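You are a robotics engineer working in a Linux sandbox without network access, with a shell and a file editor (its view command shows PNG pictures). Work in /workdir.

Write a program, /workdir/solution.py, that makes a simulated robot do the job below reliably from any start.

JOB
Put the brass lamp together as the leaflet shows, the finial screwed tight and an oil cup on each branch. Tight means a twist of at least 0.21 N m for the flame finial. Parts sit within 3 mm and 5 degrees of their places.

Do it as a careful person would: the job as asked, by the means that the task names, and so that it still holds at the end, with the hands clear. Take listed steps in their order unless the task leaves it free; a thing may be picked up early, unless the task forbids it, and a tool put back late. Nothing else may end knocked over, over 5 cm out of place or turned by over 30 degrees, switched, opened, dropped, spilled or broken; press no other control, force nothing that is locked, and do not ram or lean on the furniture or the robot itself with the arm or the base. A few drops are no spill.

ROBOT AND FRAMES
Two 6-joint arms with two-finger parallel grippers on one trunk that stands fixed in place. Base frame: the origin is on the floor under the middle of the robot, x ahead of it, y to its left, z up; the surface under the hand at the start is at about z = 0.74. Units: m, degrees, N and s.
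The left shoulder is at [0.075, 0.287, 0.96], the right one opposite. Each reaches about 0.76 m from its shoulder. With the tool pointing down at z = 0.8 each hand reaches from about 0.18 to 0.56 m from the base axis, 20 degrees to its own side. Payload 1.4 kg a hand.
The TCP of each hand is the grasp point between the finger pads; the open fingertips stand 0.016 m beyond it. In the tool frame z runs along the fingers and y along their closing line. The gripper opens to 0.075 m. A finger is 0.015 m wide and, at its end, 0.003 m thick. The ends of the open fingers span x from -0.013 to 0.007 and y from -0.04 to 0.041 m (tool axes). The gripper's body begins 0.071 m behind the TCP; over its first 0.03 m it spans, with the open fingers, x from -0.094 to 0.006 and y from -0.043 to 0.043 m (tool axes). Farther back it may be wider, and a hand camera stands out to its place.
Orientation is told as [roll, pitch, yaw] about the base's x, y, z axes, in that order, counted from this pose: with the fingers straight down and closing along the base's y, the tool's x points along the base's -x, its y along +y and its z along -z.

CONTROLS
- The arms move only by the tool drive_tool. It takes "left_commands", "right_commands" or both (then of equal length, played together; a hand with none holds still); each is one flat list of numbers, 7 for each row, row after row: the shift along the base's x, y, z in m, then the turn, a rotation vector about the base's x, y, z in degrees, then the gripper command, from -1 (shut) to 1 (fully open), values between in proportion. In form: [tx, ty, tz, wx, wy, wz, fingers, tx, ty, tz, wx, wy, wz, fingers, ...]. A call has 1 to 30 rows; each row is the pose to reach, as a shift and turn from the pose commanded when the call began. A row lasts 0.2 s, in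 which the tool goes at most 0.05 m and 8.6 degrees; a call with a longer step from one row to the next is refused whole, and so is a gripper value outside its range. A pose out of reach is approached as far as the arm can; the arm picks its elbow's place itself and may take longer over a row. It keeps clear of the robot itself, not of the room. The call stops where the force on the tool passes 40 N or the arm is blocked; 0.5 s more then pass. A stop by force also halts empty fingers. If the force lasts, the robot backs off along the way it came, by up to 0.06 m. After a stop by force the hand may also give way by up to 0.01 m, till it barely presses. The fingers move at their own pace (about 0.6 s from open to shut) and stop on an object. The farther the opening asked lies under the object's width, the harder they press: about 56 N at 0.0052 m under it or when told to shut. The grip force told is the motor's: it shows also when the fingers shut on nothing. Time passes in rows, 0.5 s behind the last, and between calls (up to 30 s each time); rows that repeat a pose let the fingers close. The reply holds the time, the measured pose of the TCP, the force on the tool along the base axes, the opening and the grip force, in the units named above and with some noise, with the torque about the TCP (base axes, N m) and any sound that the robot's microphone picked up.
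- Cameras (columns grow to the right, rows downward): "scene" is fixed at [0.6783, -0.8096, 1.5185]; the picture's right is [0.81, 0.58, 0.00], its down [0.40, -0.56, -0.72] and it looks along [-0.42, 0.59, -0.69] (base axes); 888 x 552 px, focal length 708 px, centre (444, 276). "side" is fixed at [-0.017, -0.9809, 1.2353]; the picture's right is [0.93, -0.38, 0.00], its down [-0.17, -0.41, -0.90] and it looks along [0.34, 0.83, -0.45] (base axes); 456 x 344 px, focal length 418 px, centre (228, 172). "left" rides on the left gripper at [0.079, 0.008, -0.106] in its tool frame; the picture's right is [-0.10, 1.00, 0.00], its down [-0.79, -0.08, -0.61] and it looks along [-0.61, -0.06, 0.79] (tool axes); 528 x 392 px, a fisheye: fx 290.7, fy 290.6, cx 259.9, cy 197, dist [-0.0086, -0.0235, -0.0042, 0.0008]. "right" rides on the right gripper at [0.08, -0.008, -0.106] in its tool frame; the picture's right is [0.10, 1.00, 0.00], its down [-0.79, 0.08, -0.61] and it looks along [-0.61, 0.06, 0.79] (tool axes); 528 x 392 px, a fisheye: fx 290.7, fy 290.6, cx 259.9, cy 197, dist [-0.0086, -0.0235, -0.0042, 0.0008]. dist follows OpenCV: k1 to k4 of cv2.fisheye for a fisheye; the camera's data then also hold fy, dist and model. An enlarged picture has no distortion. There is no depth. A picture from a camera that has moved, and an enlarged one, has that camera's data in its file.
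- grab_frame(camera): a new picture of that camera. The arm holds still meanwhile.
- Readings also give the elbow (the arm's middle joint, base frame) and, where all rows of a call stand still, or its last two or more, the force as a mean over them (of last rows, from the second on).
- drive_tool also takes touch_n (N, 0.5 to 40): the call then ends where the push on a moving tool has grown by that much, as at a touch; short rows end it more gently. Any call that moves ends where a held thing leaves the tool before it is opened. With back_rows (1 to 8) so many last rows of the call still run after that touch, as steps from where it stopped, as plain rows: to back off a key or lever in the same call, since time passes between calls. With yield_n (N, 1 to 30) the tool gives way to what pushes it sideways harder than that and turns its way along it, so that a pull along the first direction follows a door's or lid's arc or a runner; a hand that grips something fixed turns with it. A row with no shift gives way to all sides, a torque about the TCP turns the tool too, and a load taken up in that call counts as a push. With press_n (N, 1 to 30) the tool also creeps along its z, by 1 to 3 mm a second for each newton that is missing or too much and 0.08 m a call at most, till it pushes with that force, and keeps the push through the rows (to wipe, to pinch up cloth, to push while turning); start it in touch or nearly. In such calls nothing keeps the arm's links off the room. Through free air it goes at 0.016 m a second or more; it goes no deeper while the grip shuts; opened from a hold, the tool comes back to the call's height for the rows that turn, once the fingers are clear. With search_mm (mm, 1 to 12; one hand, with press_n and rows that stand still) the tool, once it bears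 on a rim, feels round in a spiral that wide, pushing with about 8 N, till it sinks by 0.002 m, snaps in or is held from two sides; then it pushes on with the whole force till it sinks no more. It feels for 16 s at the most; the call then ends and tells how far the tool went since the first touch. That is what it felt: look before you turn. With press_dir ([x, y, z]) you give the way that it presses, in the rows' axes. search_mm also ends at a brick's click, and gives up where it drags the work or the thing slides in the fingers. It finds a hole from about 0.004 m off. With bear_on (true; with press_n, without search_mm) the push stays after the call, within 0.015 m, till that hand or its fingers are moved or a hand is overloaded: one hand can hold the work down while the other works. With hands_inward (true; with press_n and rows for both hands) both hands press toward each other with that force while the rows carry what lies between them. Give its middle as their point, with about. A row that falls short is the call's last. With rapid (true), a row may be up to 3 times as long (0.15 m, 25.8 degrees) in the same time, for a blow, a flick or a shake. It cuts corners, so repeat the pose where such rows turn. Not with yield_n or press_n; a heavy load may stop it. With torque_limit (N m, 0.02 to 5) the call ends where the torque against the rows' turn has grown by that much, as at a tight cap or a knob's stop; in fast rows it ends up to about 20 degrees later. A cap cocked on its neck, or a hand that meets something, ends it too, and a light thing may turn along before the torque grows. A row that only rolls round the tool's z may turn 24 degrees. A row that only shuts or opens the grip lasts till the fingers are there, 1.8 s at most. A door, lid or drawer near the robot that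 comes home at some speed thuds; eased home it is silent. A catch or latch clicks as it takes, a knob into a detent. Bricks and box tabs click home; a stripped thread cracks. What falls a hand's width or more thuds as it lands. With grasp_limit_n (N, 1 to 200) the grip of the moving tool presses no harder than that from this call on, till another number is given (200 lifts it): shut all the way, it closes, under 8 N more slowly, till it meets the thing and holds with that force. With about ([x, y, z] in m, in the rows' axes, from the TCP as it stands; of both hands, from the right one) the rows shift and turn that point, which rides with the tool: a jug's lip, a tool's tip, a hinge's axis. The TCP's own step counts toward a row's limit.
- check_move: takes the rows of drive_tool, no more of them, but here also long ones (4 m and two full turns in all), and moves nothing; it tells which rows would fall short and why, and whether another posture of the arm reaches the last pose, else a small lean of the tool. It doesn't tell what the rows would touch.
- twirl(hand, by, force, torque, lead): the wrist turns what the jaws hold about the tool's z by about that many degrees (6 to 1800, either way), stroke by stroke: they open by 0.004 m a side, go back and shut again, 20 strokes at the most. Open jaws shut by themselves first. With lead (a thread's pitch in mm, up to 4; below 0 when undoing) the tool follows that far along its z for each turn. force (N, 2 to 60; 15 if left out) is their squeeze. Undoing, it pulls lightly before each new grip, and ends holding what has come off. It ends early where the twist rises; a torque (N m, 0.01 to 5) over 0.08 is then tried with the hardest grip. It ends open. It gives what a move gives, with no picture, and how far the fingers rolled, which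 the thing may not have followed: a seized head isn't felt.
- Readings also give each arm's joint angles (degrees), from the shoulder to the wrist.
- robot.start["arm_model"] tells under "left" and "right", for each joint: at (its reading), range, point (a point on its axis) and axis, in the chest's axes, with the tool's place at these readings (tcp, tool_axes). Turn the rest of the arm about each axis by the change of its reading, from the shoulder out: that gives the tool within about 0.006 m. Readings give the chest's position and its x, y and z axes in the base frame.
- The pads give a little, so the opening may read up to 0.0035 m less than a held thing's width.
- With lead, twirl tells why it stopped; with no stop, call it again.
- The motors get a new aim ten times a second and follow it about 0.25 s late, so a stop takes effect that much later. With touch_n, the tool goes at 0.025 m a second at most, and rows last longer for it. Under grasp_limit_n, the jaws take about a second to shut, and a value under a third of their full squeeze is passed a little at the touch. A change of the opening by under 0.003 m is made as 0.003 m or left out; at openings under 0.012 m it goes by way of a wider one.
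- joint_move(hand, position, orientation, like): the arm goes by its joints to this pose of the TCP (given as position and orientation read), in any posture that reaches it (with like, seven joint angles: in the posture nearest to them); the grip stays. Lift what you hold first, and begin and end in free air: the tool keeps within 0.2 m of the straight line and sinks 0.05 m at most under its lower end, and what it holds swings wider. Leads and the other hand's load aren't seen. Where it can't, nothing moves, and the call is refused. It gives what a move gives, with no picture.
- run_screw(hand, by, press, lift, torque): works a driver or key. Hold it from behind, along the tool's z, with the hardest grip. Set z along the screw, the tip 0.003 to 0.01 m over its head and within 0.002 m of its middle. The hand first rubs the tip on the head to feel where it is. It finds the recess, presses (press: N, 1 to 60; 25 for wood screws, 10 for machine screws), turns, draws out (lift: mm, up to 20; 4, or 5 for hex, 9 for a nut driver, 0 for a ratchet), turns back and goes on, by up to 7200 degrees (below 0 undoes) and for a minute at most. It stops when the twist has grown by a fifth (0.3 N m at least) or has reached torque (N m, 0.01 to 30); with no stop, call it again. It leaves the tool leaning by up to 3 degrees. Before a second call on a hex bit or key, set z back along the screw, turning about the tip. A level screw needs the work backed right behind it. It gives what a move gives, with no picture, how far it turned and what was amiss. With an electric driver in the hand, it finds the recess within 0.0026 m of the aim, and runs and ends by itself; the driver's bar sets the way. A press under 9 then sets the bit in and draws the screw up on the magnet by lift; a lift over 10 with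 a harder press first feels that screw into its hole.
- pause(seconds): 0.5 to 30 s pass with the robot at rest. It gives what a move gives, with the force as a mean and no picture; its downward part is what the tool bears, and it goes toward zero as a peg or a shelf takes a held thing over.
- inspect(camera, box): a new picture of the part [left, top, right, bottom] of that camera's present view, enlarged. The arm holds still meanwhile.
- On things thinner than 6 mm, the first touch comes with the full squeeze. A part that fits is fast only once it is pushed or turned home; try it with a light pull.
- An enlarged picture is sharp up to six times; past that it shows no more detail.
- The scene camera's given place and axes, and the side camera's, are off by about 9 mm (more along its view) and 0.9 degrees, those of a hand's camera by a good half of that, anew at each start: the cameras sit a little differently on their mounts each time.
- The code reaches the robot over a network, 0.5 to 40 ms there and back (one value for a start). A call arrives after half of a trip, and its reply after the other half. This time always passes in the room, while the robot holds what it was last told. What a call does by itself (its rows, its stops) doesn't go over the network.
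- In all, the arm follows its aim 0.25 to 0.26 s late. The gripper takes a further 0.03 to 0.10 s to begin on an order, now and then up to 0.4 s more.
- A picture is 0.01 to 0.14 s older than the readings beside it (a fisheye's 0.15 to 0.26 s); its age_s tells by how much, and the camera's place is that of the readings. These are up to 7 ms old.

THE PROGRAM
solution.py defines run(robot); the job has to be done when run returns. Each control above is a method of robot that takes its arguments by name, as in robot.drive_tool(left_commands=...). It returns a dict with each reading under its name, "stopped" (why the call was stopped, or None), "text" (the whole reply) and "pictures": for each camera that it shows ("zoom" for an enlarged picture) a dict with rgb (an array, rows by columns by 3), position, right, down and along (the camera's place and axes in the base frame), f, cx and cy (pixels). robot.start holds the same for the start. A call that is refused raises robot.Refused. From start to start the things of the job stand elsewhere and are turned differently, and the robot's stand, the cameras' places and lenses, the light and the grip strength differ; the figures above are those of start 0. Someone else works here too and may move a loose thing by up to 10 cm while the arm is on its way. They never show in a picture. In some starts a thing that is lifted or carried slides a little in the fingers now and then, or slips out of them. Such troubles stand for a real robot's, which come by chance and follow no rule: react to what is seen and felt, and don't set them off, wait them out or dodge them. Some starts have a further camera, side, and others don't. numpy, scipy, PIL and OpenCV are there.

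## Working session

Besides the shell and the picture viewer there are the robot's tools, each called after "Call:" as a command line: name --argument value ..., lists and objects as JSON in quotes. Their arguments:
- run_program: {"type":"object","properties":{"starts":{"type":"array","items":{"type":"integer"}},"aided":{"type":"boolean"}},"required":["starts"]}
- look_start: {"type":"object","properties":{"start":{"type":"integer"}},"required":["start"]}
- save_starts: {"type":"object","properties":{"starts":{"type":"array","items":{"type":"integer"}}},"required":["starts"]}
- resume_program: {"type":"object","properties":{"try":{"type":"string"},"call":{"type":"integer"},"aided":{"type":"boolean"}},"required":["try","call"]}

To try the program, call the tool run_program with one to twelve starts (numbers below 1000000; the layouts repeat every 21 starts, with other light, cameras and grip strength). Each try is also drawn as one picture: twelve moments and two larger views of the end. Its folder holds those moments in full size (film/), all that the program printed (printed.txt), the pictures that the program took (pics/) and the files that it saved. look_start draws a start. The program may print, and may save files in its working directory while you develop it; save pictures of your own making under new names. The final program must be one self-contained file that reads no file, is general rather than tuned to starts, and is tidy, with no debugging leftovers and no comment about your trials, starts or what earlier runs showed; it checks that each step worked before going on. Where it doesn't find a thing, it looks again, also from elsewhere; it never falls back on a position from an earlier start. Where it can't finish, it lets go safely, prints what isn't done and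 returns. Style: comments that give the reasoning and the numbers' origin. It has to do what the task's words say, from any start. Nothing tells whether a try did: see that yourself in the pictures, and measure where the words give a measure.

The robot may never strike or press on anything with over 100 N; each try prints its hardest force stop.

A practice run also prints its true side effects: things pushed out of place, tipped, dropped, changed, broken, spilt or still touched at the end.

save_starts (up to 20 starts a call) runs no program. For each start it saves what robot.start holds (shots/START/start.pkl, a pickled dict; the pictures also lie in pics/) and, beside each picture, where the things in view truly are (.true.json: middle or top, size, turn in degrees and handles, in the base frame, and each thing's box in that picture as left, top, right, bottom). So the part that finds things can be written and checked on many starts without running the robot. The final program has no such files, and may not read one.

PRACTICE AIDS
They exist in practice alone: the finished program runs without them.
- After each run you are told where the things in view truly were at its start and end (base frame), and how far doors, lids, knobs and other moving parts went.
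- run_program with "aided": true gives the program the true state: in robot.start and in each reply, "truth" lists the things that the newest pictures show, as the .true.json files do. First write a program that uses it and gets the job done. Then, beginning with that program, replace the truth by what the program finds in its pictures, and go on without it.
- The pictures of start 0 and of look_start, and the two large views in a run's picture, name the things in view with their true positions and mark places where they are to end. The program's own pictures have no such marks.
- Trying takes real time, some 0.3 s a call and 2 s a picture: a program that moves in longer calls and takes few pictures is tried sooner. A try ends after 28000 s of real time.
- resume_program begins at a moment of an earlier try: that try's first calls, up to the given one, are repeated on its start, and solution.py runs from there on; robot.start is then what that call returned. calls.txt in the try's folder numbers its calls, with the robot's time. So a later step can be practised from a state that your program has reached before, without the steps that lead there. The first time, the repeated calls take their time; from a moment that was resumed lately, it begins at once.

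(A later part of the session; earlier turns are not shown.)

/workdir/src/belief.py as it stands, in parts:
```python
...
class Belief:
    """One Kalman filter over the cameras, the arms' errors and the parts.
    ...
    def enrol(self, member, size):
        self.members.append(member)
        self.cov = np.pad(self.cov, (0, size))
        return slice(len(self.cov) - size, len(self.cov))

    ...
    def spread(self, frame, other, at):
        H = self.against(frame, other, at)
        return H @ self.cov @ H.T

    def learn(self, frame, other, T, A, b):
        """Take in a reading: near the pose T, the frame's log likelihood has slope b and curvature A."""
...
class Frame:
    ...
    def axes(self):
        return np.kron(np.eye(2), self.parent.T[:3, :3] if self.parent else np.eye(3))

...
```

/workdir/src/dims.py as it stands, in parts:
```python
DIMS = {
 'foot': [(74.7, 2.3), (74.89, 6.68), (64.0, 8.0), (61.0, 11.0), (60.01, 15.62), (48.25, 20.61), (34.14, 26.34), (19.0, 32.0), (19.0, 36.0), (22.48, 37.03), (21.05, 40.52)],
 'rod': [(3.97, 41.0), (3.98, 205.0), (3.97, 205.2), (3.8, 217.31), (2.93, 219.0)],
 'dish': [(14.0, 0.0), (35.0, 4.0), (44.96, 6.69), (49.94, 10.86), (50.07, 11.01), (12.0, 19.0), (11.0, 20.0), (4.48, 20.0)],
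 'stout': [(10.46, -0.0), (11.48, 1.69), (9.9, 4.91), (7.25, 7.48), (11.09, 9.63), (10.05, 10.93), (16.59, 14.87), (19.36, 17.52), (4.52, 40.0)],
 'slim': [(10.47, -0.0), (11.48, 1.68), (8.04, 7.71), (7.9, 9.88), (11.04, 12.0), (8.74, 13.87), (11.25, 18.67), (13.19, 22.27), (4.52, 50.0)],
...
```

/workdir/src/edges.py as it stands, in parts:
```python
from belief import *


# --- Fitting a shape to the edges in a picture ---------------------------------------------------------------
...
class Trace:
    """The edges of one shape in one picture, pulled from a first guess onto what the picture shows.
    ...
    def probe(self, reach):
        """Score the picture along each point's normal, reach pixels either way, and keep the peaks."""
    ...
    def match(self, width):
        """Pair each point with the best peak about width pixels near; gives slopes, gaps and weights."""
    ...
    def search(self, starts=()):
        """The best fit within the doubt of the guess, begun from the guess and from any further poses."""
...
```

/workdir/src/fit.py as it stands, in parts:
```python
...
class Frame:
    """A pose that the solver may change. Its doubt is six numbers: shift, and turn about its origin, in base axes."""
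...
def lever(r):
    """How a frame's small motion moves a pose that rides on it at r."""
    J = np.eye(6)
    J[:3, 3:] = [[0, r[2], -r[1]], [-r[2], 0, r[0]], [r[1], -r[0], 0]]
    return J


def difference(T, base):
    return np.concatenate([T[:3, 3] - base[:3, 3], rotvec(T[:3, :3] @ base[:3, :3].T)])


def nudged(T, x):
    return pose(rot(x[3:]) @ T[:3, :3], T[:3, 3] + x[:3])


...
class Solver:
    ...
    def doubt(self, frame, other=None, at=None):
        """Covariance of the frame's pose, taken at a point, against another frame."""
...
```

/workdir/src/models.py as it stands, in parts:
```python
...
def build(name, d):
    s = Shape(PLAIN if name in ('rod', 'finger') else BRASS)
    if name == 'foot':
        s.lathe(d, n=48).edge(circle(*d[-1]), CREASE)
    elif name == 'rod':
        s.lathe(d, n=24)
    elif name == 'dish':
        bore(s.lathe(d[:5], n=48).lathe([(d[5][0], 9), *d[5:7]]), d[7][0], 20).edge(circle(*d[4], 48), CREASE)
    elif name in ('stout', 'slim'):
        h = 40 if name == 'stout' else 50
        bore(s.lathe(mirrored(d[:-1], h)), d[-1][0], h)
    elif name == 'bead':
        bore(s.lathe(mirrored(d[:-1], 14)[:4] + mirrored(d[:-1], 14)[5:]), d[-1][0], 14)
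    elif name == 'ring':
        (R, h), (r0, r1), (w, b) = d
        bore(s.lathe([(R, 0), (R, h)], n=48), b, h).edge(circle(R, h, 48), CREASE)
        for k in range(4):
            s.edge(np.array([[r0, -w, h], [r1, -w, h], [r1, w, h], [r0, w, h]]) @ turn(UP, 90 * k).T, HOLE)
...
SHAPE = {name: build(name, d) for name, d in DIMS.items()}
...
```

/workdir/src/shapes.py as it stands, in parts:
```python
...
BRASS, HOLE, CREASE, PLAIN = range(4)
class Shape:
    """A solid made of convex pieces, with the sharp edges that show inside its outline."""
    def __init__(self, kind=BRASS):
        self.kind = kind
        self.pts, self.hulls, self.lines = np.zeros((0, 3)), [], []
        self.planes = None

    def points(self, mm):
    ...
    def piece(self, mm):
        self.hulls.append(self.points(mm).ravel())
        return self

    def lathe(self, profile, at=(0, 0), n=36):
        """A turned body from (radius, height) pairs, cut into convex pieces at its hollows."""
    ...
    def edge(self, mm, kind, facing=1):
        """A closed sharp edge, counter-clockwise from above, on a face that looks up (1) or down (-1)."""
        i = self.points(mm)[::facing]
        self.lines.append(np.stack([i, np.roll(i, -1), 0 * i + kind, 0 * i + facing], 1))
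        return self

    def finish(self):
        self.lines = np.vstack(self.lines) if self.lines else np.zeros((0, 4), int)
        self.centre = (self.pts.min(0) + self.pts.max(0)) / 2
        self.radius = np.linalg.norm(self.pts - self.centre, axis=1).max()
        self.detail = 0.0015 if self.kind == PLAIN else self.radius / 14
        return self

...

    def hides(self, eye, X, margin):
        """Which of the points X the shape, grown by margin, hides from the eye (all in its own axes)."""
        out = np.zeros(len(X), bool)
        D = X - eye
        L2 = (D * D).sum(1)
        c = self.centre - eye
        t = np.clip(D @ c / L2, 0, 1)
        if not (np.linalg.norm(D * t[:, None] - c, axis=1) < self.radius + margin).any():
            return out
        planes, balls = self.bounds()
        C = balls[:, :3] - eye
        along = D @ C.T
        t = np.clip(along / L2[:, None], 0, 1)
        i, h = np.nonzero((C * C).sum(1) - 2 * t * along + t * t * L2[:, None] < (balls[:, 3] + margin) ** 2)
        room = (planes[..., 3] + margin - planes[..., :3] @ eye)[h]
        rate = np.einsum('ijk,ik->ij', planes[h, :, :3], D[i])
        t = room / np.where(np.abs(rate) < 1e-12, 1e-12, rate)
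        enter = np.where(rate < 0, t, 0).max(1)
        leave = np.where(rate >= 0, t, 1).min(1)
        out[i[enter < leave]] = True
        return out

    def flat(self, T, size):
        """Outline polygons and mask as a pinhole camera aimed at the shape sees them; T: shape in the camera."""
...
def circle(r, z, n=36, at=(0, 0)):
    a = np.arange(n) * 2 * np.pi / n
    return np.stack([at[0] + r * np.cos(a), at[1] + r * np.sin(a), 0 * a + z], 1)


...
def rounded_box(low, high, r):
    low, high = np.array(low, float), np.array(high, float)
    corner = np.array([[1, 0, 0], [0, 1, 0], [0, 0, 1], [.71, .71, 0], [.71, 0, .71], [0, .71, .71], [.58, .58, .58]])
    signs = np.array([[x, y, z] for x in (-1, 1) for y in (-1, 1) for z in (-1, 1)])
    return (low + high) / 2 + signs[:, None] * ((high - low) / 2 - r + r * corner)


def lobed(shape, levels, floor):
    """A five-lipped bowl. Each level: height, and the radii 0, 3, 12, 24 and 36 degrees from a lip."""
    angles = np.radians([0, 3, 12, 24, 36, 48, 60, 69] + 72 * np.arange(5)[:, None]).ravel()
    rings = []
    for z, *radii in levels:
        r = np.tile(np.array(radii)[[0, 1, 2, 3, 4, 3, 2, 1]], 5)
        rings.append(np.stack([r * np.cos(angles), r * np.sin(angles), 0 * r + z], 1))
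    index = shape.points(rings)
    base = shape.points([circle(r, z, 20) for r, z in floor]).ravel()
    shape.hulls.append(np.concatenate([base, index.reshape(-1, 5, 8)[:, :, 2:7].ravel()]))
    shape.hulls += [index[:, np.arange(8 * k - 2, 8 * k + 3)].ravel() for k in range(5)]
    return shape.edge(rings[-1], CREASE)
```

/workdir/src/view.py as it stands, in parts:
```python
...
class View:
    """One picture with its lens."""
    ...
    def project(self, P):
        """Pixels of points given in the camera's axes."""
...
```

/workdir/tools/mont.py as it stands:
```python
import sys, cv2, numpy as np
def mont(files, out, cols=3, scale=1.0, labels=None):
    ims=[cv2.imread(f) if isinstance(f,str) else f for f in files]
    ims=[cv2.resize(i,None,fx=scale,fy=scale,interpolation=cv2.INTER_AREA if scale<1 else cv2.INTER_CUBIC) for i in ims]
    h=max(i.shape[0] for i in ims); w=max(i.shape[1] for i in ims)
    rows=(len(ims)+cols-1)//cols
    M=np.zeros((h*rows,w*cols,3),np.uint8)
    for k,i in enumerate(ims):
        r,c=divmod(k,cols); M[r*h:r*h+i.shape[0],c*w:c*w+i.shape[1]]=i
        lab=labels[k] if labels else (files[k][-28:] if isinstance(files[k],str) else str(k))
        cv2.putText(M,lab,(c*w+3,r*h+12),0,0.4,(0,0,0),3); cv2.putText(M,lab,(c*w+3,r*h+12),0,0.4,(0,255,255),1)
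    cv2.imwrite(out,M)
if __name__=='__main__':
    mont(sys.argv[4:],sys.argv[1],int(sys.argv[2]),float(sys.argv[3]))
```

View /workdir/v/f.png

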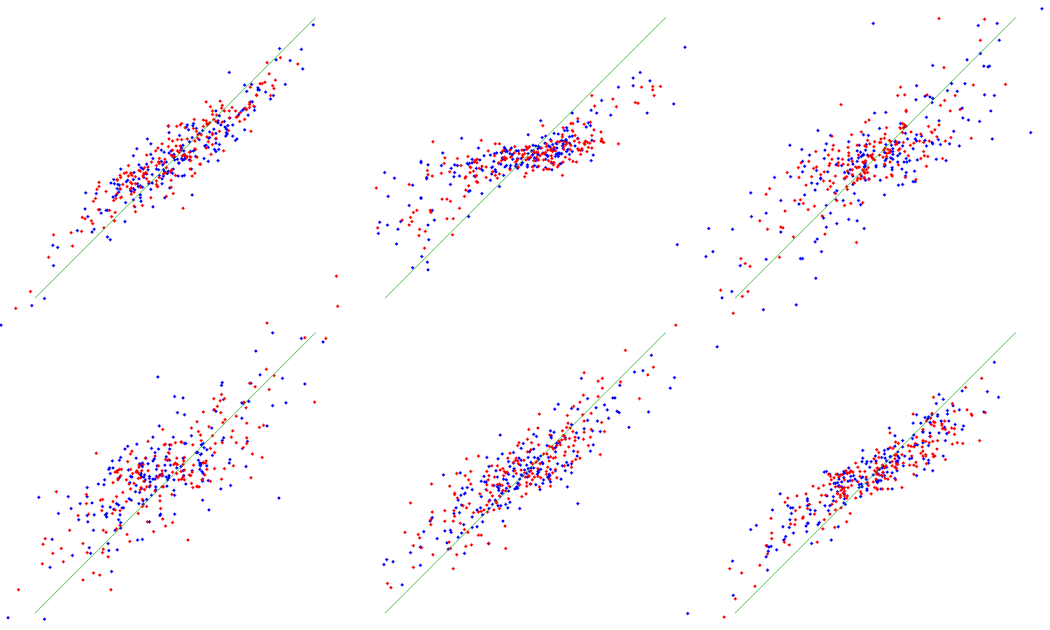

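```bash
cd /workdir; cp src/kin.py tools/kin_old.py; cat > src/kin.py <<'E'
import copy

import cv2
import numpy as np
from scipy.spatial import ConvexHull, cKDTree
from scipy.spatial.transform import Rotation

TABLE = 0.74                        # height of the table top, from the task
UP = np.array([0.0, 0.0, 1.0])
DOWN = np.diag([-1.0, 1.0, -1.0])   # the tool's axes at orientation [0, 0, 0]
SIDES = ('left', 'right')


class Trouble(Exception):
    """A step did not work out. The caller may try it another way."""


# --- Poses: 4 x 4 matrices, alone or in stacks ---------------------------------------------------------------

def norm(v):
    return np.linalg.norm(v, axis=-1)


def unit(v):
    v = np.asarray(v, float)
    return v / (norm(v)[..., None] + 1e-12)


def rot(v):
    """Rotation matrix of a rotation vector in radians."""
    v = np.asarray(v, float)
    a = np.sqrt((v * v).sum(-1))[..., None, None] + 1e-9
    K = np.zeros(v.shape + (3,))
    K[..., [2, 0, 1], [1, 2, 0]], K[..., [1, 2, 0], [2, 0, 1]] = v, -v
    return np.eye(3) + np.sin(a) / a * K + (1 - np.cos(a)) / (a * a) * (K @ K)


def rotvec(R):
    return Rotation.from_matrix(R).as_rotvec()


def turn(axis, degrees):
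    return rot(unit(axis) * np.radians(degrees)[..., None])


def angle(a, b):
    """Degrees between two directions."""
    return np.degrees(np.arccos(np.clip((unit(a) * unit(b)).sum(-1), -1, 1)))


def heading(v):
    return np.degrees(np.arctan2(v[..., 1], v[..., 0]))


def pose(R=np.eye(3), p=(0, 0, 0)):
    T = np.zeros(np.broadcast_shapes(np.shape(R)[:-2], np.shape(p)[:-1]) + (4, 4))
    T[..., :3, :3], T[..., :3, 3], T[..., 3, 3] = R, p, 1
    return T


def inv(T):
    back = np.swapaxes(T[..., :3, :3], -1, -2)
    return pose(back, -(back @ T[..., :3, 3:])[..., 0])


def apply(T, points):
    """The points (one, or a list) as each of the poses carries them."""
    points = np.asarray(points)
    return points @ np.swapaxes(T[..., :3, :3], -1, -2) + (T[..., None, :3, 3] if points.ndim > 1 else T[..., :3, 3])


def shifted(T, by):
    return pose(T[..., :3, :3], T[..., :3, 3] + by)


def about(point, R):
    """The turn R about a point."""
    return pose(R, point - R @ point)


def tilted(azimuth, tilt):
    """The tool leaning by tilt from straight down, its fingers toward azimuth and its camera underneath."""
    return turn(UP, azimuth) @ turn([0, -1, 0], tilt) @ DOWN


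# --- The arms' geometry, in closed form: lengths and joint ranges as robot.start['arm_model'] gives them -----

SHOULDER = {'left': np.array([0.06, 0.3, 0.96]), 'right': np.array([0.06, -0.3, 0.96])}
MIRROR = {'left': -1.0, 'right': 1.0}
UPPER, FORE, FORE_BEND, WRIST = 0.264, 0.2523, np.radians(13.76), 0.074
TCP = np.array([0.044, 0.0, 0.1663])        # from the wrist's middle, in tool axes
Q_LOW = np.array([-148, -88, 2, -88, 2, -118.0])
Q_HIGH = np.array([173, 118, 175, 88, 178, 118.0])


def forward(side, q):
    """For six joint angles: the tool's pose, a point on each joint's axis, and these axes."""
    s = MIRROR[side]
    a = np.moveaxis(np.radians(q), -1, 0)[..., None]
    out = np.cos(a[0]) * [1, 0, 0] + np.sin(a[0]) * [0, s, 0]
    across = np.cross(UP, out)

    def link(pitch):
        return out * np.sin(pitch) + UP * np.cos(pitch)

    shoulder = SHOULDER[side] + 0.02 * out
    elbow = shoulder + UPPER * link(a[1])
    knuckle = elbow + FORE * link(a[1] + a[2] - FORE_BEND)
    u, w = link(a[1] + a[2] + a[3]), link(a[1] + a[2] + a[3] + np.pi / 2)
    wrist = knuckle + WRIST * u
    z = u * np.sin(a[4]) + s * across * np.cos(a[4])
    x = w * np.cos(a[5]) + s * np.cross(z, w) * np.sin(a[5])
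    R = np.stack([x, np.cross(z, x), z], -1)
    return (pose(R, wrist + R @ TCP), np.stack([SHOULDER[side] + 0 * out, shoulder, elbow, knuckle, wrist, wrist], -2),
            np.stack([UP + 0 * out, across, across, across, w, z], -2))


def inverse(side, T):
    """Joint angles for a tool pose, and the room left: degrees to a joint's end or mm to full stretch."""
    s = MIRROR[side]
    R = T[..., :3, :3]
    W = T[..., :3, 3] - R @ TCP - SHOULDER[side]
    out = unit(W * [1, 1, 0])
    x, z = R[..., 0], R[..., 2]
    sideways = np.arcsin(np.clip((z * np.cross(UP, out)).sum(-1), -1, 1))
    pitch = np.arctan2((z * out).sum(-1), z[..., 2])
    pitch = np.where(pitch < -np.pi / 3, pitch + 2 * np.pi, pitch)
    w = out * np.cos(pitch)[..., None] - UP * np.sin(pitch)[..., None]
    roll = np.arctan2((x * np.cross(z, w)).sum(-1), (x * w).sum(-1))
    r, v = norm(W[..., :2]) - 0.02 - WRIST * np.sin(pitch), W[..., 2] - WRIST * np.cos(pitch)
    span = np.hypot(r, v)
    bend = np.arccos(np.clip((span ** 2 - UPPER ** 2 - FORE ** 2) / (2 * UPPER * FORE), -1, 1))
    lift = np.arctan2(r, v) - np.arctan2(FORE * np.sin(bend), UPPER + FORE * np.cos(bend))
    q = np.degrees(np.stack([s * np.arctan2(W[..., 1], W[..., 0]), lift, bend + FORE_BEND,
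                             pitch - lift - bend - FORE_BEND, np.pi / 2 - s * sideways, s * roll], -1))
    return q, np.minimum(np.minimum(q - Q_LOW, Q_HIGH - q).min(-1), (UPPER + FORE - span) * 1000)


def read_pose(reply, side):
    R = Rotation.from_euler('xyz', reply[side + '_orientation'], degrees=True).as_matrix() @ DOWN
    return pose(R, reply[side + '_position'])
E
sed -i '/^import copy$/d;/^import cv2$/d' src/view.py; sed -i '/^from scipy.spatial import ConvexHull/d' src/shapes.py
python - <<'E'
import sys; sys.path[:0]=['/workdir/src','/workdir/tools']
from kin import *
import kin_old as o, pickle, glob
q=np.random.uniform(Q_LOW*.6,Q_HIGH*.6,(50,6))
for s in SIDES:
    T=forward(s,q)[0]
    print(np.abs(T-np.array([o.fk(s,k)[0] for k in q])).max(), np.abs(inverse(s,T)[0]-o.ik(s,T)[0]).max())
print(np.abs(turn([1,2,3],40)-o.turn([1,2,3],40)).max(), tilted(np.array([0,10]),np.array([0,20])).shape)
P=[]
for k in range(40):
    r=pickle.load(open(f'/workdir/shots/{k}/start.pkl','rb')); m=r['arm_model']
    P.append(np.r_[r['chest position'],np.ravel(r['chest axes'])])
P=np.array(P); print(P.min(0),P.max(0)); print(m['left'] if not isinstance(m['left'],dict) else {k:(v if k!='joints' else v[:2]) for k,v in m['left'].items()})
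E
```

```text
2.220446049250313e-16 5.101048472511138e-08
2.220446049250313e-16 5.101048472511138e-08
1.279416572685932e-10 (2, 3, 3)
[-2.000e-04 -2.000e-04  9.598e-01  1.000e+00  0.000e+00  0.000e+00
  0.000e+00  1.000e+00  0.000e+00  0.000e+00  0.000e+00  1.000e+00] [2.000e-04 2.000e-04 9.601e-01 1.000e+00 0.000e+00 0.000e+00 0.000e+00
 1.000e+00 0.000e+00 0.000e+00 0.000e+00 1.000e+00]
{'at': [24.58, 5.03, 0.0, 91.79, 83.38, 90.23, 24.44], 'range': [[-148.0, 173.0], [-88.0, 118.0], [0.0, 0.0], [2.0, 175.0], [-88.0, 88.0], [2.0, 178.0], [-118.0, 118.0]], 'point': [[0.06, 0.3, -0.0409], [0.0782, 0.2917, 0.0], [0.0782, 0.2917, 0.0], [0.0992, 0.282, 0.263], [0.3269, 0.1779, 0.2935], [0.3626, 0.1616, 0.2194], [0.3266, 0.1782, 0.1842]], 'axis': [[0.0, 0.0, -1.0], [0.416, 0.9094, 0.0], [0.0, 0.0, 0.0], [0.416, 0.9094, 0.0], [0.416, 0.9094, 0.0], [0.9094, -0.416, -0.0034], [0.0014, -0.0051, 1.0]], 'slides': [False, False, False, False, False, False, False], 'tcp': [0.2824, 0.179, 0.0533], 'tool_axes': [[-1.0, 0.0025, 0.0014], [0.0025, 1.0, 0.0051], [-0.0014, 0.0051, -1.0]]}
```

```bash
cd /workdir; python - <<'E'
s=open('src/shapes.py').read()
s=s.replace('''    def hides(self, eye, X, margin):''','''    def skin(self):
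        """Points about 2 mm apart on the surface. The mouths of the bowls stay open."""
        if self.cloud is None:
            step, found = max(0.002, self.radius / 25), []
            for h in self.hulls:
                hull = ConvexHull(self.pts[h], qhull_options='QJ')
                for corners in self.pts[h][hull.simplices]:
                    if np.abs(corners[:, 2] - self.mouth).max() > 0.0003:
                        n = int(norm(corners - np.roll(corners, 1, 0)).max() / step * 1.5) + 1
                        i, j = np.triu_indices(n + 1)
                        found.append(np.stack([i, j - i, n - j], 1) / n @ corners)
            found = np.vstack(found)
            self.cloud = found[np.unique(np.rint(found / step), axis=0, return_index=True)[1]]
        return self.cloud

    def hides(self, eye, X, margin):''')
s=s.replace("        self.planes = None\n","        self.planes = self.cloud = None\n        self.mouth = np.inf\n",1)
s=s.replace("    return shape.edge(rings[-1], CREASE)","    shape.mouth = levels[-1][0] / 1000\n    return shape.edge(rings[-1], CREASE)")
open('src/shapes.py','w').write(s)
s=open('src/models.py').read()
s=s.replace(".edge(circle(*d[4], 48), CREASE)\n",".edge(circle(*d[4], 48), CREASE)\n        s.mouth = d[4][1] / 1000\n")
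s+='''SHAPE['tip'] = Shape(PLAIN).lathe([(4.0, 185), *DIMS['rod'][2:]], n=24).finish()
SHAPE['palm'] = Shape(PLAIN).piece(rounded_box((-100, -62, -85), (12, 62, -50), 1)).finish()


def jaws(width):
    """Both fingers at an opening, as one shape."""
    s = Shape(PLAIN)
    for sign in (1, -1):
        s.hulls += [len(s.pts) + h for h in SHAPE['finger'].hulls]
        s.pts = np.vstack([s.pts, (SHAPE['finger'].pts + [0, width / 2, 0]) * [1, sign, 1]])
    return s.finish()
'''
open('src/models.py','w').write(s)
E
cat > src/arm.py <<'E'
from edges import *


# --- The arms ------------------------------------------------------------------------------------------------

def finger_balls():
    """Balls that fill one finger, as x, y, z, radius in m, with y counted from the middle of the shut jaws."""
    cuts = np.array(DIMS['finger'])[::-1]
    balls = []
    for z in (14.8, 12.5, 9.5, 6, 2, -3, -9, -16, -24, -33, -43, -53):
        front, back, gap, thick = (np.interp(z, cuts[:, 0], cuts[:, k]) for k in range(1, 5))
        r = thick / 2
        count = int((front - back - 2 * r) / max(3, 1.6 * r)) + 2
        balls += [(x, gap + r, z, r) for x in np.linspace(front - r, back + r, count)]
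    return np.array(balls) / 1000


FINGER_BALLS = finger_balls()
# The rails and the motor of the gripper, then the camera on its stalk; the task gives the outer measures.
PALM_BALLS = np.array([(x, y, -72, 15) for x in (-81, -56, -31, -6) for y in (-35, -12, 12, 35)]
                      + [(-44, 0, z, 36) for z in (-108, -138, -168)] + [(-82, 0, -105, 20)]
                      + [(x, 0, -117, 10) for x in (0, 16, 32, 48, 64)] + [(85, 0, -115, 20)]) / 1000
TIPS = np.tile(FINGER_BALLS[:, 2] > -0.03, 2)


def hand_balls(width):
    """The gripper at an opening, in tool axes: the two fingers first."""
    finger = FINGER_BALLS + [0, width / 2, 0, 0]
    return np.vstack([finger, finger * [1, -1, 1, 1], PALM_BALLS])


def link_balls(side, q):
    """Centres and radii of balls round the links, sized from pictures of the robot."""
    _, points, axes = forward(side, q)
    _, shoulder, elbow, knuckle, wrist, _ = np.moveaxis(points, -2, 0)
    balls = [(wrist, 0.042), (wrist - 0.065 * axes[..., 4, :], 0.046), (knuckle, 0.052), (elbow, 0.058)]
    balls += [(elbow + (knuckle - elbow) * t, 0.05) for t in (0.2, 0.4, 0.6, 0.8)]
    balls += [(shoulder + (elbow - shoulder) * t, 0.042) for t in (0.3, 0.55, 0.8)]
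    return np.stack([c for c, _ in balls], -2), np.array([r for _, r in balls])


class Arm:
    """One arm: its motion, and its true tool pose T as the filter's correction of the reading."""
    # Doubts of the joints' zeros, of the gripper's seat on the wrist, and of the sag and play that change as
    # the arm moves. The task puts the whole at some millimetres and 2 to 6 degrees.
    ZEROS, SEAT, PLAY = np.radians(0.8), doubt(0.004, 3), doubt(0.001, 0.25)

    def __init__(self, bench, side):
        self.bench, self.side = bench, side
        self.index, self.errors = bench.belief.enrol(self, 18), np.zeros(18)
        blocks = np.eye(6) * self.ZEROS ** 2, self.SEAT, self.PLAY
        bench.belief.cov[self.index, self.index] = sum(np.kron(np.diag(k), C) for k, C in zip(np.eye(3), blocks))
        self.read = read_pose(bench.robot.start, side)
        self.note(bench.robot.start)
        self.command, self.opening, self.held = self.read, self.width, None
        self.lens = View(bench.robot.start['pictures'][side])
        self.camera = Frame(bench.belief, self.lens.read, doubt(0.0045, 0.3), self)

    def basis(self, q):
        """How each of the errors moves the tool at these joint angles."""
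        T, points, axes = forward(self.side, q)
        return np.hstack([np.vstack([np.cross(axes, T[:3, 3] - points).T, axes.T]),
                          np.kron(np.eye(2), T[:3, :3]), np.eye(6)])

    def nudge(self, x):
        self.errors = self.errors + x
        self.T = nudged(self.read, self.slopes @ self.errors)

    def motion(self, at):
        J = np.zeros((6, len(self.bench.belief.cov)))
        J[:, self.index] = lever(at - self.T[:3, 3]) @ self.slopes
        return J

    def note(self, reply):
        """Take in a reading. What was learned of the sag and play fades over about 0.1 m or 30 degrees."""
        before, self.read = self.read, read_pose(reply, self.side)
        self.width, self.force = reply[self.side + '_grip_width'], np.array(reply[self.side + '_contact_force'])
        self.q = inverse(self.side, self.read)[0]
        self.slopes = self.basis(self.q)
        moved = difference(self.read, before)
        kept = np.exp(-norm(moved[:3]) / 0.1 - norm(moved[3:]) / 0.5)
        cov, play = self.bench.belief.cov, slice(self.index.stop - 6, self.index.stop)
        cov[play] *= kept
        cov[:, play] *= kept
        cov[play, play] += (1 - kept ** 2) * self.PLAY
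        self.nudge(np.r_[np.zeros(12), (kept - 1) * self.errors[12:]])

    def reach(self, T):
        """Joint angles and room left for true tool poses, taking the arm's error to be as it is here."""
        return inverse(self.side, T @ inv(self.T) @ self.read)

    def posed(self, q):
        return forward(self.side, q)[0] @ inv(self.read) @ self.T

    def aim(self, T):
        """The reading at which the tool truly has the pose T."""
        return nudged(T, -self.basis(self.reach(T)[0]) @ self.errors)

    def balls(self, q=None, width=None):
        """Centres and radii of the balls of the hand and the links, now or at given joint angles."""
        hand = hand_balls(self.width if width is None else width)
        centres, radii = link_balls(self.side, self.q if q is None else q)
        T = self.T if q is None else self.posed(q)
        return np.concatenate([apply(T, hand[:, :3]), centres], -2), np.r_[hand[:, 3], radii]

    @property
    def lag(self):
        """How far the tool is from its command. The joints are springs of about 0.5 N per mm at the tool,
        so beyond the 3 mm or so that friction explains, this is the best measure of a push."""
        return self.read[:3, 3] - self.command[:3, 3]

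    def play(self, poses, **options):
        """Command the poses in turn, in rows that keep within 0.05 m and 8.6 degrees."""
        rows, last = [], self.command
        for T in poses:
            step = difference(T, last)
            count = int(max(norm(step[:3]) / 0.045, norm(step[3:]) / 0.13)) + 1
            rows += [nudged(last, step * k / count) for k in range(1, count + 1)]
            last = T
        while rows:
            steps = np.array([difference(T, self.command) for T in rows[:30]])
            steps = steps[:np.argmax(np.append(norm(steps[:, 3:]) > 2.5, True))]
            grip = np.full(len(steps), np.clip(self.opening / 0.0375 - 1, -1, 1))
            numbers = np.column_stack([steps[:, :3], np.degrees(steps[:, 3:]), grip]).ravel().tolist()
            reply = self.bench.note(self.bench.robot.drive_tool(**{self.side + '_commands': numbers}, **options))
            self.command, rows = rows[len(steps) - 1], rows[len(steps):]
            # A row that falls short leaves the command where the tool is, and the reply does not say so.
            astray = difference(self.read, self.command)
            if reply['stopped'] or norm(astray[:3]) > 0.012 + norm(self.force) / 300 or norm(astray[3:]) > 0.15:
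                log('astray', self.side, reply['stopped'], astray * 1000, self.force, self.q)  # DEV
                self.command = self.read
                raise Trouble(f'the {self.side} arm was stopped or fell short')

    def follow(self, poses, pace=0.02, **options):
        """Go straight from one true pose to the next, at most pace (m) in a row."""
        rows, last = [], self.command
        for T in map(self.aim, poses):
            step = difference(T, last)
            count = int(max(norm(step[:3]), norm(step[3:]) * 0.2) / pace) + 1
            rows += [nudged(last, step * k / count) for k in range(1, count + 1)]
            last = T
        self.play(rows, **options)

    def shift(self, by, pace=0.02):
        """Move the command itself, so that whatever it makes up for stays made up for."""
        count = int(norm(by) / pace) + 1
        self.play([shifted(self.command, np.asarray(by) * k / count) for k in range(1, count + 1)])

    def settle(self, T, within, tries=5):
        """Correct what friction and sag leave over, till the tool is within so many m of the pose."""
        for _ in range(tries):
            error = difference(T, self.T)
            if norm(error[:3]) < within and norm(error[3:]) < 0.012 + within * 4:
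                return True
            self.play([nudged(self.command, 0.85 * error)])
        return False

    def grip(self, opening, force=None):
        """Set the opening; with a force, shut on a thing."""
        self.opening = opening
        self.play([self.command], **({'grasp_limit_n': force} if force else {}))
E
cat > src/space.py <<'E'
from arm import *


# --- Keeping clear -------------------------------------------------------------------------------------------

# The plate that carries the two arms, as seen in the scene pictures: low corner, high corner.
TRUNK = np.array([[-0.2, -0.42, 0.0], [0.125, 0.42, 0.9]])
CLEAR = 0.015       # m kept round the hand on free moves: several times the error of a fast move


class Space:
    """Everything that one arm has to keep clear of, as it stands now."""

    def __init__(self, bench, arm, ignore=(), extra=(), other=True):
        self.arm = arm
        things = [t for t in bench.things if t not in ignore and t is not arm.held]
        self.tree = cKDTree(np.vstack([bench.clutter, *extra] + [t.skin() for t in things]))
        self.other = bench.other(arm).balls() if other else None

    def gaps(self, centres, radii):
        """Free distance round each ball, up to a few centimetres."""
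        gap = np.minimum(self.tree.query(centres, distance_upper_bound=radii.max() + 0.04)[0], radii + 0.04)
        return np.minimum(gap, centres[..., 2] - TABLE) - radii

    def clearance(self, q, width, load=None):
        """Least free distance for each posture. Bulky parts of the arm count 5 mm larger than the fingertips.

        load: points of a held thing, in tool axes."""
        centres, radii = self.arm.balls(q, width)
        radii = radii + 0.005 * np.r_[~TIPS, np.ones(len(radii) - len(TIPS))]
        if load is not None:
            centres = np.concatenate([apply(self.arm.posed(q), load), centres], -2)
            radii = np.r_[np.zeros(len(load)), radii]
        gap = self.gaps(centres, radii).min(-1)
        # The robot keeps its own distance from itself, and falls short if a move comes closer.
        ends, sizes = centres[..., :-3, :], radii[:-3]
        outside = np.maximum(np.maximum(TRUNK[0] - ends, ends - TRUNK[1]), 0)
        gap = np.minimum(gap, (norm(outside) - sizes).min(-1) - 0.005)
        hand = slice(0, -8)
        upper = norm(centres[..., hand, None, :][..., ::3, :, :] - centres[..., None, -3:, :])
        gap = np.minimum(gap, (upper - radii[hand][::3, None] - radii[-3:]).min((-1, -2)))
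        if self.other is not None:
            mine, theirs = radii > 0.004, self.other[1] > 0.004
            apart = norm(centres[..., mine, None, :] - self.other[0][theirs])
            gap = np.minimum(gap, (apart - radii[mine, None] - self.other[1][theirs]).min((-1, -2)) - 0.01)
        return gap

    def route(self, goal, width):
        """Joint angles along a free way to the goal: direct, or by way of one or two drawn postures."""
        arm, start = self.arm, self.arm.q
        load = arm.held.load() if arm.held else None
        ends = self.clearance(np.array([start, goal]), width, load)
        tips = arm.posed(np.array([start, goal]))[:, :3, 3]

        def leg(a, b):
            return a + np.linspace(0, 1, int(np.abs((b - a) * [1, 1, 1, 0.6, 0.5, 0.4]).max() / 2) + 2)[1:, None] * (b - a)

        def free(a, b):
            # Near an end that is itself tight, the way need only widen with the distance from it.
            for q in (leg(a, b)[3::4], leg(a, b)):
                if len(q):
                    away = norm(arm.posed(q)[:, None, :3, 3] - tips)
                    need = np.minimum((ends - 0.002 + 0.15 * away).min(1), CLEAR)
                    if (self.clearance(q, width, load) < need).any():
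                        return False
            return True

        if free(start, goal):
            return leg(start, goal)
        draw = np.random.default_rng(0)
        for scatter in (8, 16, 28, 45):
            vias = start + draw.uniform(0, 1, (70, 1)) * (goal - start) + draw.normal(0, scatter, (70, 6))
            vias = np.clip(vias - [0, 0.7 * scatter, 0, 0, 0, 0], Q_LOW + 8, Q_HIGH - 8)
            vias = vias[(arm.reach(arm.posed(vias))[1] > 5) & (self.clearance(vias, width, load) > 1.5 * CLEAR)]
            vias = vias[np.argsort(norm(vias - start) + norm(vias - goal))]
            outward, inward = [], []
            for via in vias[:25]:
                out, back = free(start, via), free(via, goal)
                if out and back:
                    return np.vstack([leg(start, via), leg(via, goal)])
                outward, inward = outward + [via] * out, inward + [via] * back
            for a in outward[:4]:
                for b in inward[:4]:
                    if free(a, b):
                        return np.vstack([leg(start, a), leg(a, b), leg(b, goal)])
        raise Trouble(f'no free way for the {arm.side} arm')


def travel(bench, arm, T, pace=0.04):
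    """Take the arm to a true pose along a free way."""
    goal, room = inverse(arm.side, arm.aim(T))
    if room < 0:
        raise Trouble(f'a pose is out of the {arm.side} arm\'s reach')
    poses = forward(arm.side, Space(bench, arm).route(goal, arm.width))[0]
    rows = [arm.command]
    for here, ahead in zip(poses, poses[1:]):
        step = difference(ahead, rows[-1])
        if norm(step[:3]) > pace or norm(step[3:]) > 3.2 * pace:
            rows.append(here)
    arm.play(rows[1:] + [poses[-1]] * 2)
E
cat > src/bench.py <<'E'
from space import *


# --- The parts, the cameras, and looking at the one with the other -------------------------------------------

# How each kind can rest on the table: the upward direction in its own axes and the height of its origin (mm).
UPRIGHT = ((0, 0, 1), 0)
RESTS = {kind: [UPRIGHT] for kind in ('foot', 'dish', 'stout', 'ring', 'slim', 'bowl', 'bead', 'cup')}
RESTS['branch'] = [((0.06, 1, 0), 6.6), ((0.06, -1, 0), 6.6), ((-0.36, 0, 0.93), 17), ((0.06, 0, 1), 17)]
RESTS['finial'] = [((0.22, 0.954, -0.2), 14.8), ((-0.22, 0.954, -0.2), 14.8)]
ROUND = ('foot', 'dish', 'stout', 'slim', 'bead')     # these look alike however they are turned


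class Thing:
    """A part of the lamp: loose on the table, held by an arm, or fitted to another part."""

    def __init__(self, bench, kind, T, cov):
        self.kind, self.shape, self.fitted = kind, SHAPE[kind], False
        self.frame = Frame(bench.belief, T, cov)
        self.shapes = [self.shape, SHAPE['rod']] if kind == 'foot' else [self.shape]

    @property
    def T(self):
        return self.frame.T

    @property
    def centre(self):
        return apply(self.T, self.shape.centre)

    def skin(self):
        return apply(self.T, np.vstack([shape.skin() for shape in self.shapes]))

    def load(self):
        """A thinned-out skin, in the axes of the hand that holds the thing."""
        points = self.shape.skin()
        return apply(self.frame.local, points[::len(points) // 80 + 1])


class Bench:
    """The robot, and all that it knows of the table."""

    def __init__(self, robot):
        self.robot, self.belief = robot, Belief()
        self.things, self.clutter = [], np.zeros((0, 3))
        self.arms = [Arm(self, side) for side in SIDES]
        self.lenses = {name: View(picture) for name, picture in robot.start['pictures'].items()}
        self.cameras = {arm.side: arm.camera for arm in self.arms}
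        self.fixed = [name for name in self.lenses if name not in SIDES]
        for name in self.fixed:     # the task: off by about 9 mm and 0.9 degrees
            self.cameras[name] = Frame(self.belief, self.lenses[name].read, doubt(0.009, 0.8))

    def other(self, arm):
        return self.arms[arm is self.arms[0]]

    def note(self, reply):
        for arm in self.arms:
            arm.note(reply)
        return reply

    def snap(self, name, at=None, radius=0.0):
        """A camera's whole picture, or an enlarged one of a ball round a point; None if that is out of sight."""
        view = None
        if at is None:
            view = View(self.robot.grab_frame(camera=name)['pictures'][name])
        else:
            lens, P = self.lenses[name], apply(inv(self.cameras[name].T), at)
            middle, half = lens.project(P), max(radius / norm(P) * lens.f, lens.h / 12)
            if angle(P, UP) < 56 and (middle > 8).all() and (middle < [lens.w - 8, lens.h - 8]).all():
                low, high = np.maximum(middle - half, 0), np.minimum(middle + half, [lens.w, lens.h])
                box = [int(v) for v in (*low, *high)]
                view = View(self.robot.inspect(camera=name, box=box)['pictures']['zoom'])
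        if view:
            view.camera = self.cameras[name]
        return view

    def screen(self, camera, but=None, fingers=True):
        """A test of which points the arms, and the parts but one, hide from a camera."""
        solids = [(shape, inv(t.T), 0.0005) for t in self.things for shape in t.shapes
                  if t is not but or (shape is t.shape) != (fingers is None) and t.kind == 'foot' and False]
        balls = []
        for arm in self.arms:
            centres, radii = arm.balls()
            own = camera is arm.camera
            if fingers:
                margin = 0.0006 if own else 0.0015
                solids += [(SHAPE[name], inv(arm.T @ pose(p=[0, sign * arm.width / 2, 0])), margin)
                           for name, sign in (('finger', 1), ('thumb', -1))]
            solids.append((SHAPE['palm'], inv(arm.T), 0.0))
            if not own:
                balls.append(np.column_stack([centres, radii])[len(TIPS) + 16:])
        balls = np.vstack(balls)

        def hidden(eye, X):
            ray, C = X - eye, balls[:, :3] - eye
            t = np.clip(ray @ C.T / (ray * ray).sum(1)[:, None], 0, 1)
            out = (norm(ray[:, None] * t[..., None] - C) < balls[:, 3]).any(1)
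            for shape, back, margin in solids:
                if not out.all():
                    out[~out] = shape.hides(apply(back, eye), apply(back, X[~out]), margin)
            return out
        return hidden

    def trace(self, view, thing, shape=None):
        """The thing's edges in a picture, as believed now."""
        cov = self.belief.spread(thing.frame, view.camera, thing.T[:3, 3])
        return Trace(view, view.camera.T, shape or thing.shape, thing.T, cov, self.screen(view.camera, thing))

    def accept(self, trace, frame):
        self.belief.learn(frame, trace.view.camera, trace.T, trace.A, trace.b)

    def measure(self, view, thing, shape=None, starts=(), need=0.6):
        """Fit the thing in a picture and learn from it. True if it is there, False if not, None if hidden."""
        trace = self.trace(view, thing, shape) if view else None
        if not trace or not trace.draw() or trace.share < 0.2:
            return None
        trace = trace.search(starts)
        show(trace, thing.kind, need)  # DEV
        if trace.worth < need:
            return False
        self.accept(trace, thing.frame)
        return True

    def calibrate(self, arm):
        """Find the camera's true seat on the hand from the outlines of the fingers, at two openings."""
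        good = 0
        for opening in (0.075, 0.03):
            arm.grip(opening)
            for view in (self.snap(arm.side), self.snap(arm.side, apply(arm.T, [0, 0, -0.005]), 0.055)):
                cov = self.belief.spread(arm, arm.camera, arm.T[:3, 3])
                trace = Trace(view, arm.camera.T, jaws(arm.width), arm.T, cov, self.screen(arm.camera, fingers=False))
                trace = trace.search()
                show(trace, 'jaws', 0.7)  # DEV
                if trace.worth > 0.7:
                    self.accept(trace, arm)
                    good += 1
        return good >= 3
E
python - <<'E'
s=open('/workdir/src/bench.py').read()
s=s.replace("""for t in self.things for shape in t.shapes
                  if t is not but or (shape is t.shape) != (fingers is None) and t.kind == 'foot' and False]""","for t in self.things if t is not but for shape in t.shapes]")
open('/workdir/src/bench.py','w').write(s)
s=open('/workdir/src/edges.py').read()
s=s.replace("from belief import *\n","from belief import *\nfrom dev import *\n")
open('/workdir/src/edges.py','w').write(s)
E
cat > src/dev.py <<'E'
import os, time, cv2, numpy as np
np.set_printoptions(precision=1, suppress=True, linewidth=170)
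class DEV:
    f = None; n = 0; calls = 0; on = True; t0 = time.time(); pics = True
def log(*a):
    if not DEV.on: return
    if DEV.f is None: DEV.f = open('log.txt', 'w')
    print('%4d' % DEV.calls, *[round(float(x), 2) if isinstance(x, (float, np.floating)) else x for x in a], file=DEV.f, flush=True)
def show(t, name, need):
    if not DEV.on: return
    DEV.n += 1
    d = (t.T[:3, 3] - t.guess[:3, 3]) * 1000
    log('   fit#%d %s %s q %.2f sur %.0f share %.2f' % (DEV.n, getattr(t.view, 'name', ''), name, t.quality, t.surprise, t.share), d, '' if t.worth >= need else 'REJECTED')
    if not DEV.pics or not hasattr(t, 'px') or not len(t.px): return
    import copy
    t = copy.copy(t)
    if not t.draw(): return
    t.probe(4); t.match(0)
    c = (t.px.min(0) + t.px.max(0)) / 2; h = np.ptp(t.px, axis=0).max() * .7 + 8; s = 300 / (2 * h)
    im = cv2.warpAffine(t.view.rgb[:, :, ::-1].copy(), np.array([[s, 0, 150 - c[0] * s], [0, s, 150 - c[1] * s]]), (300, 300))
    for p, g, f in zip(t.px, t.gap, t.found):
        ok = f > 0.15 and abs(g) < 1 + 1.6 * t.sigma
        cv2.circle(im, tuple(np.rint(((p - c) * s + 150) * 16).astype(int)), 16, (0, 255, 0) if ok else (255, 0, 255), -1, cv2.LINE_AA, 4)
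    os.makedirs('fits', exist_ok=True); cv2.imwrite('fits/%04d.jpg' % DEV.n, im, [cv2.IMWRITE_JPEG_QUALITY, 85])
class Counted:
    def __init__(self, robot): self.robot = robot; self.start = robot.start; self.Refused = robot.Refused; self.truth = robot.start.get('truth')
    def __getattr__(self, name):
        def call(**kw):
            r = getattr(self.robot, name)(**kw); DEV.calls += 1; self.last = r
            if 'ound' in r.get('text', ''): log('SOUND', [l for l in r['text'].split('\n') if 'ound' in l])
            return r
        return call
E
sed -i 's/            view.camera = self.cameras\[name\]/            view.camera, view.name = self.cameras[name], name/' src/bench.py; ls runs/008_start3/pics | head -3; du -sh runs; df -h /workdir | tail -1
```

```text
000_left.json
000_left.png
000_right.json
439M	runs
/dev/vda        252G  2.2G   80G   3% /
```

```bash
cd /workdir; cat > src/grips.py <<'E'
from bench import *


# --- Ways to hold each part ----------------------------------------------------------------------------------

def girdle(height, width, cost=0.0):
    """Pinches across a turned part at one height, from every side."""
    return [((0, 0, height), (np.cos(a), np.sin(a), 0), width, cost) for a in np.radians(np.arange(0, 180, 15))]


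# Each pinch: its middle (mm) and its direction in the part's axes, the width there (mm), and a cost that
# ranks a grip on flat faces or a tall cylinder before one on a lip or a tube.
PINCHES = {
    'dish': girdle(15.5, 24), 'bowl': girdle(21.5, 24), 'ring': girdle(9.5, 58), 'bead': girdle(7, 30),
    'stout': girdle(20, 38.7), 'slim': girdle(25, 26.4), 'cup': girdle(25, 48) + girdle(8, 17, 0.5),
    'finial': girdle(5.7, 26) + [((0, 0, 33), (0, 1, 0), 6, 0.3), ((0, 0, 32), (1, 0, 0), 31, 1.0)],
    'branch': [((3.5, 0, 9), (0, 1, 0), 11.6, 0), ((20, 0, 26), (0, 1, 0), 10, 0.6), ((45, 0, 7.5), (0, 1, 0), 10, 0.8),
               ((0, 0, -8.5), (1, 0, 0), 11.8, 0.3), ((20, 0, 20), (0, 0, 1), 23.5, 0.8),
               ((44.5, 0, 7.3), (0, 0, 1), 11, 0.8), ((60, 0, 20.5), (1, 0, 0), 20, 1.0)],
}
# Places on the pads to pinch with (mm, tool axes), and their cost: the deeper, the more room for error.
PADS = (((-2, 0, 5), 0.0), ((0, 0, 9), 0.1), ((1, 0, 12), 0.3))
SPARE = 0.009       # m between each open finger and the part


class Grips:
    """All grips on one kind of part that keep the hand off the rest of it; T is the tool in the part's axes."""
    known = {}

    def __init__(self, kind):
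        tree, found = cKDTree(SHAPE[kind].skin()), []
        for middle, across, width, cost in PINCHES[kind]:
            middle, width = np.array(middle) / 1000, width / 1000
            first = np.cross(across, UP if abs(across[2]) < 0.5 else [1, 0, 0])
            ahead = turn(across, np.arange(0, 360, 10)) @ first
            R = np.vstack([np.stack([np.cross(y, ahead), y + 0 * ahead, ahead], -1) for y in np.outer([1, -1], across)])
            balls = hand_balls(width + 0.0025)
            for pad, more in PADS:
                T = pose(R, middle - R @ np.array(pad) / 1000)
                if not (kind != 'branch' and found and np.allclose(found[-1][4], middle) and more in free):
                    free = free if found and np.allclose(found[-1][4], middle) and kind != 'branch' else {}
                    gap = tree.query(apply(T, balls[:, :3]), distance_upper_bound=0.04)[0] - balls[:, 3]
                    free[more] = (gap[:, :len(TIPS)].min(1) > 0.0003) & (gap[:, len(TIPS):].min(1) > 0.004)
                found += [(G, width, cost + more, np.array(pad) / 1000, middle) for G in T[free[more]]]
        self.T, self.width, self.cost, self.pad, self.middle = map(np.array, zip(*found))

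    @classmethod
    def of(cls, kind):
        if kind not in cls.known:
            cls.known[kind] = cls(kind)
        return cls.known[kind]


def opened(width, spare=SPARE):
    return min(width + 2 * spare, 0.075)


def standoff(T, by):
    """The tool drawn back from a part on the table: half along its fingers, half upward."""
    return shifted(T, by * unit(UP - T[..., :3, 2]))


def strain(arm, T):
    """Cost of tool poses that come near the end of a joint or of the reach; infinite beyond."""
    q, room = arm.reach(T)
    folded = np.maximum(np.abs(q[..., 4] - 90) - 55, 0) / 15    # wrist nearly locked: it swings wide for little
    return np.where(room > 1, 4 / np.maximum(room, 1) + folded, np.inf)


def crowding(gap, least):
    """Cost of a free distance: infinite under the least, and fading over the next centimetre."""
    return np.where(gap > least, 0.8 * np.exp(np.minimum(least - gap, 0) / 0.004), np.inf)


def pick_costs(bench, arm, thing, at=None):
    """The cost of each grip for taking the thing off the table, or for putting it down there."""
    grips = Grips.of(thing.kind)
    T = (thing.T if at is None else at) @ grips.T
    tips = hand_balls(0.04)
    low = (apply(T, tips[:, :3])[..., 2] - tips[:, 3] - 0.004 * (tips[:, 2] < -0.03)).min(-1) - TABLE
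    cost = grips.cost + strain(arm, T) + strain(arm, standoff(T, 0.04)) / 2 + np.where(low > 0.0008, 0, np.inf)
    space = Space(bench, arm, [thing], other=False, floor=0.005)
    for width in np.unique(grips.width):
        mine = np.isfinite(cost) & (grips.width == width)
        if mine.any():
            gap = np.min([space.clearance(arm.reach(standoff(T[mine], by))[0], opened(width)) for by in (0, 0.02)], 0)
            cost[mine] += crowding(gap, 0.003)
    return cost
E
python - <<'E'
s=open('/workdir/src/space.py').read()
s=s.replace("other=True):\n        self.arm = arm","other=True, floor=0.0):\n        self.arm, self.floor = arm, floor")
s=s.replace("centres[..., 2] - TABLE) - radii","centres[..., 2] - TABLE + self.floor) - radii")
open('/workdir/src/space.py','w').write(s)
s=open('/workdir/src/grips.py').read()
a=s.index("    def __init__(self, kind):"); b=s.index("    @classmethod")
s=s[:a]+'''    def __init__(self, kind):
        tree, found, tested = cKDTree(SHAPE[kind].skin()), [], {}
        for middle, across, width, cost in PINCHES[kind]:
            first = np.cross(across, UP if abs(across[2]) < 0.5 else [1, 0, 0])
            ahead = turn(across, np.arange(0, 360, 10)) @ first
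            R = np.vstack([np.stack([np.cross(y, ahead), y + 0 * ahead, ahead], -1) for y in np.outer([1, -1], across)])
            balls = hand_balls(width / 1000 + 0.0025)
            for pad, more in PADS:
                T = pose(R, (middle - R @ pad) / 1000)
                # A girdle is tested from one side only, except on the finial, whose flame is flat.
                case = middle, pad, across if kind == 'finial' else None
                if case not in tested:
                    gap = tree.query(apply(T, balls[:, :3]), distance_upper_bound=0.04)[0] - balls[:, 3]
                    tested[case] = (gap[:, :len(TIPS)].min(1) > 0.0003) & (gap[:, len(TIPS):].min(1) > 0.004)
                found += [(G, width / 1000, cost + more, np.array(pad) / 1000) for G in T[tested[case]]]
        self.T, self.width, self.cost, self.pad = map(np.array, zip(*found))

'''+s[b:]
s=s.replace("'cup': girdle(25, 48)","'cup': girdle(25, 50)")
open('/workdir/src/grips.py','w').write(s)
E
cat > tools/sim0.py <<'E'
import sys; sys.path[:0]=['/workdir/src','/workdir/tools']
from grips import *
import pickle, json, time
from mont import mont
DEV.on=False
KEY={'lamp foot':'foot','drip dish':'dish','stout lamp stem':'stout','branch ring':'ring','slim lamp stem':'slim','star oil bowl':'bowl','lamp bead':'bead','lamp branch':'branch','small oil cup':'cup','flame finial':'finial'}
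BOX={'foot':(0,0,.1095),'dish':(0,0,.01),'stout':(0,0,.02),'ring':(0,0,.009),'slim':(0,0,.025),'bowl':(0,0,.013),'bead':(0,0,.007),'branch':(.032,0,.0085),'cup':(0,0,.014),'finial':(0,0,.03)}
def true_pose(t):
    k=KEY[t['name']]; R=turn(UP,t['yaw']+54*(k in('cup','bowl')))
    if k=='branch': R=R@(turn([1,0,0],90)@turn(UP,3.4)@turn([0,1,0],0)@turn(UP,-3.4) if t['tilt']>60 else turn([0,1,0],t['tilt']*(-1 if t['tilt']<10 else 1)))
    if k=='branch' and t['tilt']>60: R=R@turn(UP,3.4)
    if k=='finial': R=R@turn([1,0,0],t['tilt'])
    return k,pose(R,np.array(t['centre'])-R@BOX[k])
class Fake:
    def __init__(self,s): self.start=pickle.load(open(f'/workdir/shots/{s}/start.pkl','rb'))
def truth(s):
    seen={}
    for c in ('scene','side','left','right'):
        try:
            for t in json.load(open(f'/workdir/shots/{s}/pics/000_{c}.true.json'))['things']: seen[tuple(t['centre'])]=t
        except FileNotFoundError: pass
    return list(seen.values())
def fake(s):
    b=Bench(Fake(s))
    for t in truth(s):
        k,T=true_pose(t); b.things.append(Thing(b,k,T,doubt(.001,1)))
    return b
E
cat > tools/t8.py <<'E'
from sim0 import *
for k in PINCHES:
    t=time.time(); g=Grips.of(k); print(k,len(g.T),len(SHAPE[k].skin()),round(time.time()-t,2),end='; ')
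print()
for s in range(21):
    b=fake(s); t=time.time(); out=[]
    for th in b.things:
        if th.kind=='foot': continue
        c=[pick_costs(b,a,th) for a in b.arms]; n=[int(np.isfinite(x).sum()) for x in c]
        if min(x.min() for x in c)>2: out.append('%s(%.2f,%.2f) d%.3f n%s c%.1f'%(th.kind,*th.centre[:2],min(norm((th.centre-SHOULDER[x])[:2]) for x in SIDES),n,min(x.min() for x in c)))
    print(s,len(b.things),round(time.time()-t,1),out)
E
python tools/t8.py
```

```text
dish 912 2919 0.1; bowl 912 2668 0.08; ring 2592 2306 0.05; bead 2592 895 0.05; stout 2592 1755 0.1; slim 2592 1756 0.12; cup 2592 1407 0.09; finial 2809 1386 0.45; branch 674 1754 0.27; 
0 16 8.3 []
1 16 8.7 ['finial(0.70,-0.18) d0.650 n[0, 0] cinf']
2 16 6.8 ['cup(0.73,-0.04) d0.717 n[0, 0] cinf']
3 16 11.6 []
4 16 6.9 ['branch(0.72,-0.01) d0.726 n[0, 0] cinf']
5 16 12.0 []
6 16 9.2 []
7 16 8.2 ['branch(0.73,-0.07) d0.703 n[0, 0] cinf']
8 16 7.7 []
9 16 9.4 []
10 16 4.9 []
11 16 5.0 []
12 16 7.5 []
13 16 6.2 []
14 16 8.8 []
15 16 7.9 ['branch(0.69,0.02) d0.688 n[0, 0] cinf']
16 16 5.9 []
17 16 7.9 ['branch(0.69,-0.00) d0.694 n[0, 0] cinf']
18 16 6.4 ['branch(0.74,-0.14) d0.700 n[0, 0] cinf', 'branch(0.73,-0.05) d0.715 n[0, 0] cinf']
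19 16 9.1 []
20 16 5.9 ['branch(0.73,-0.21) d0.680 n[0, 0] cinf']
```

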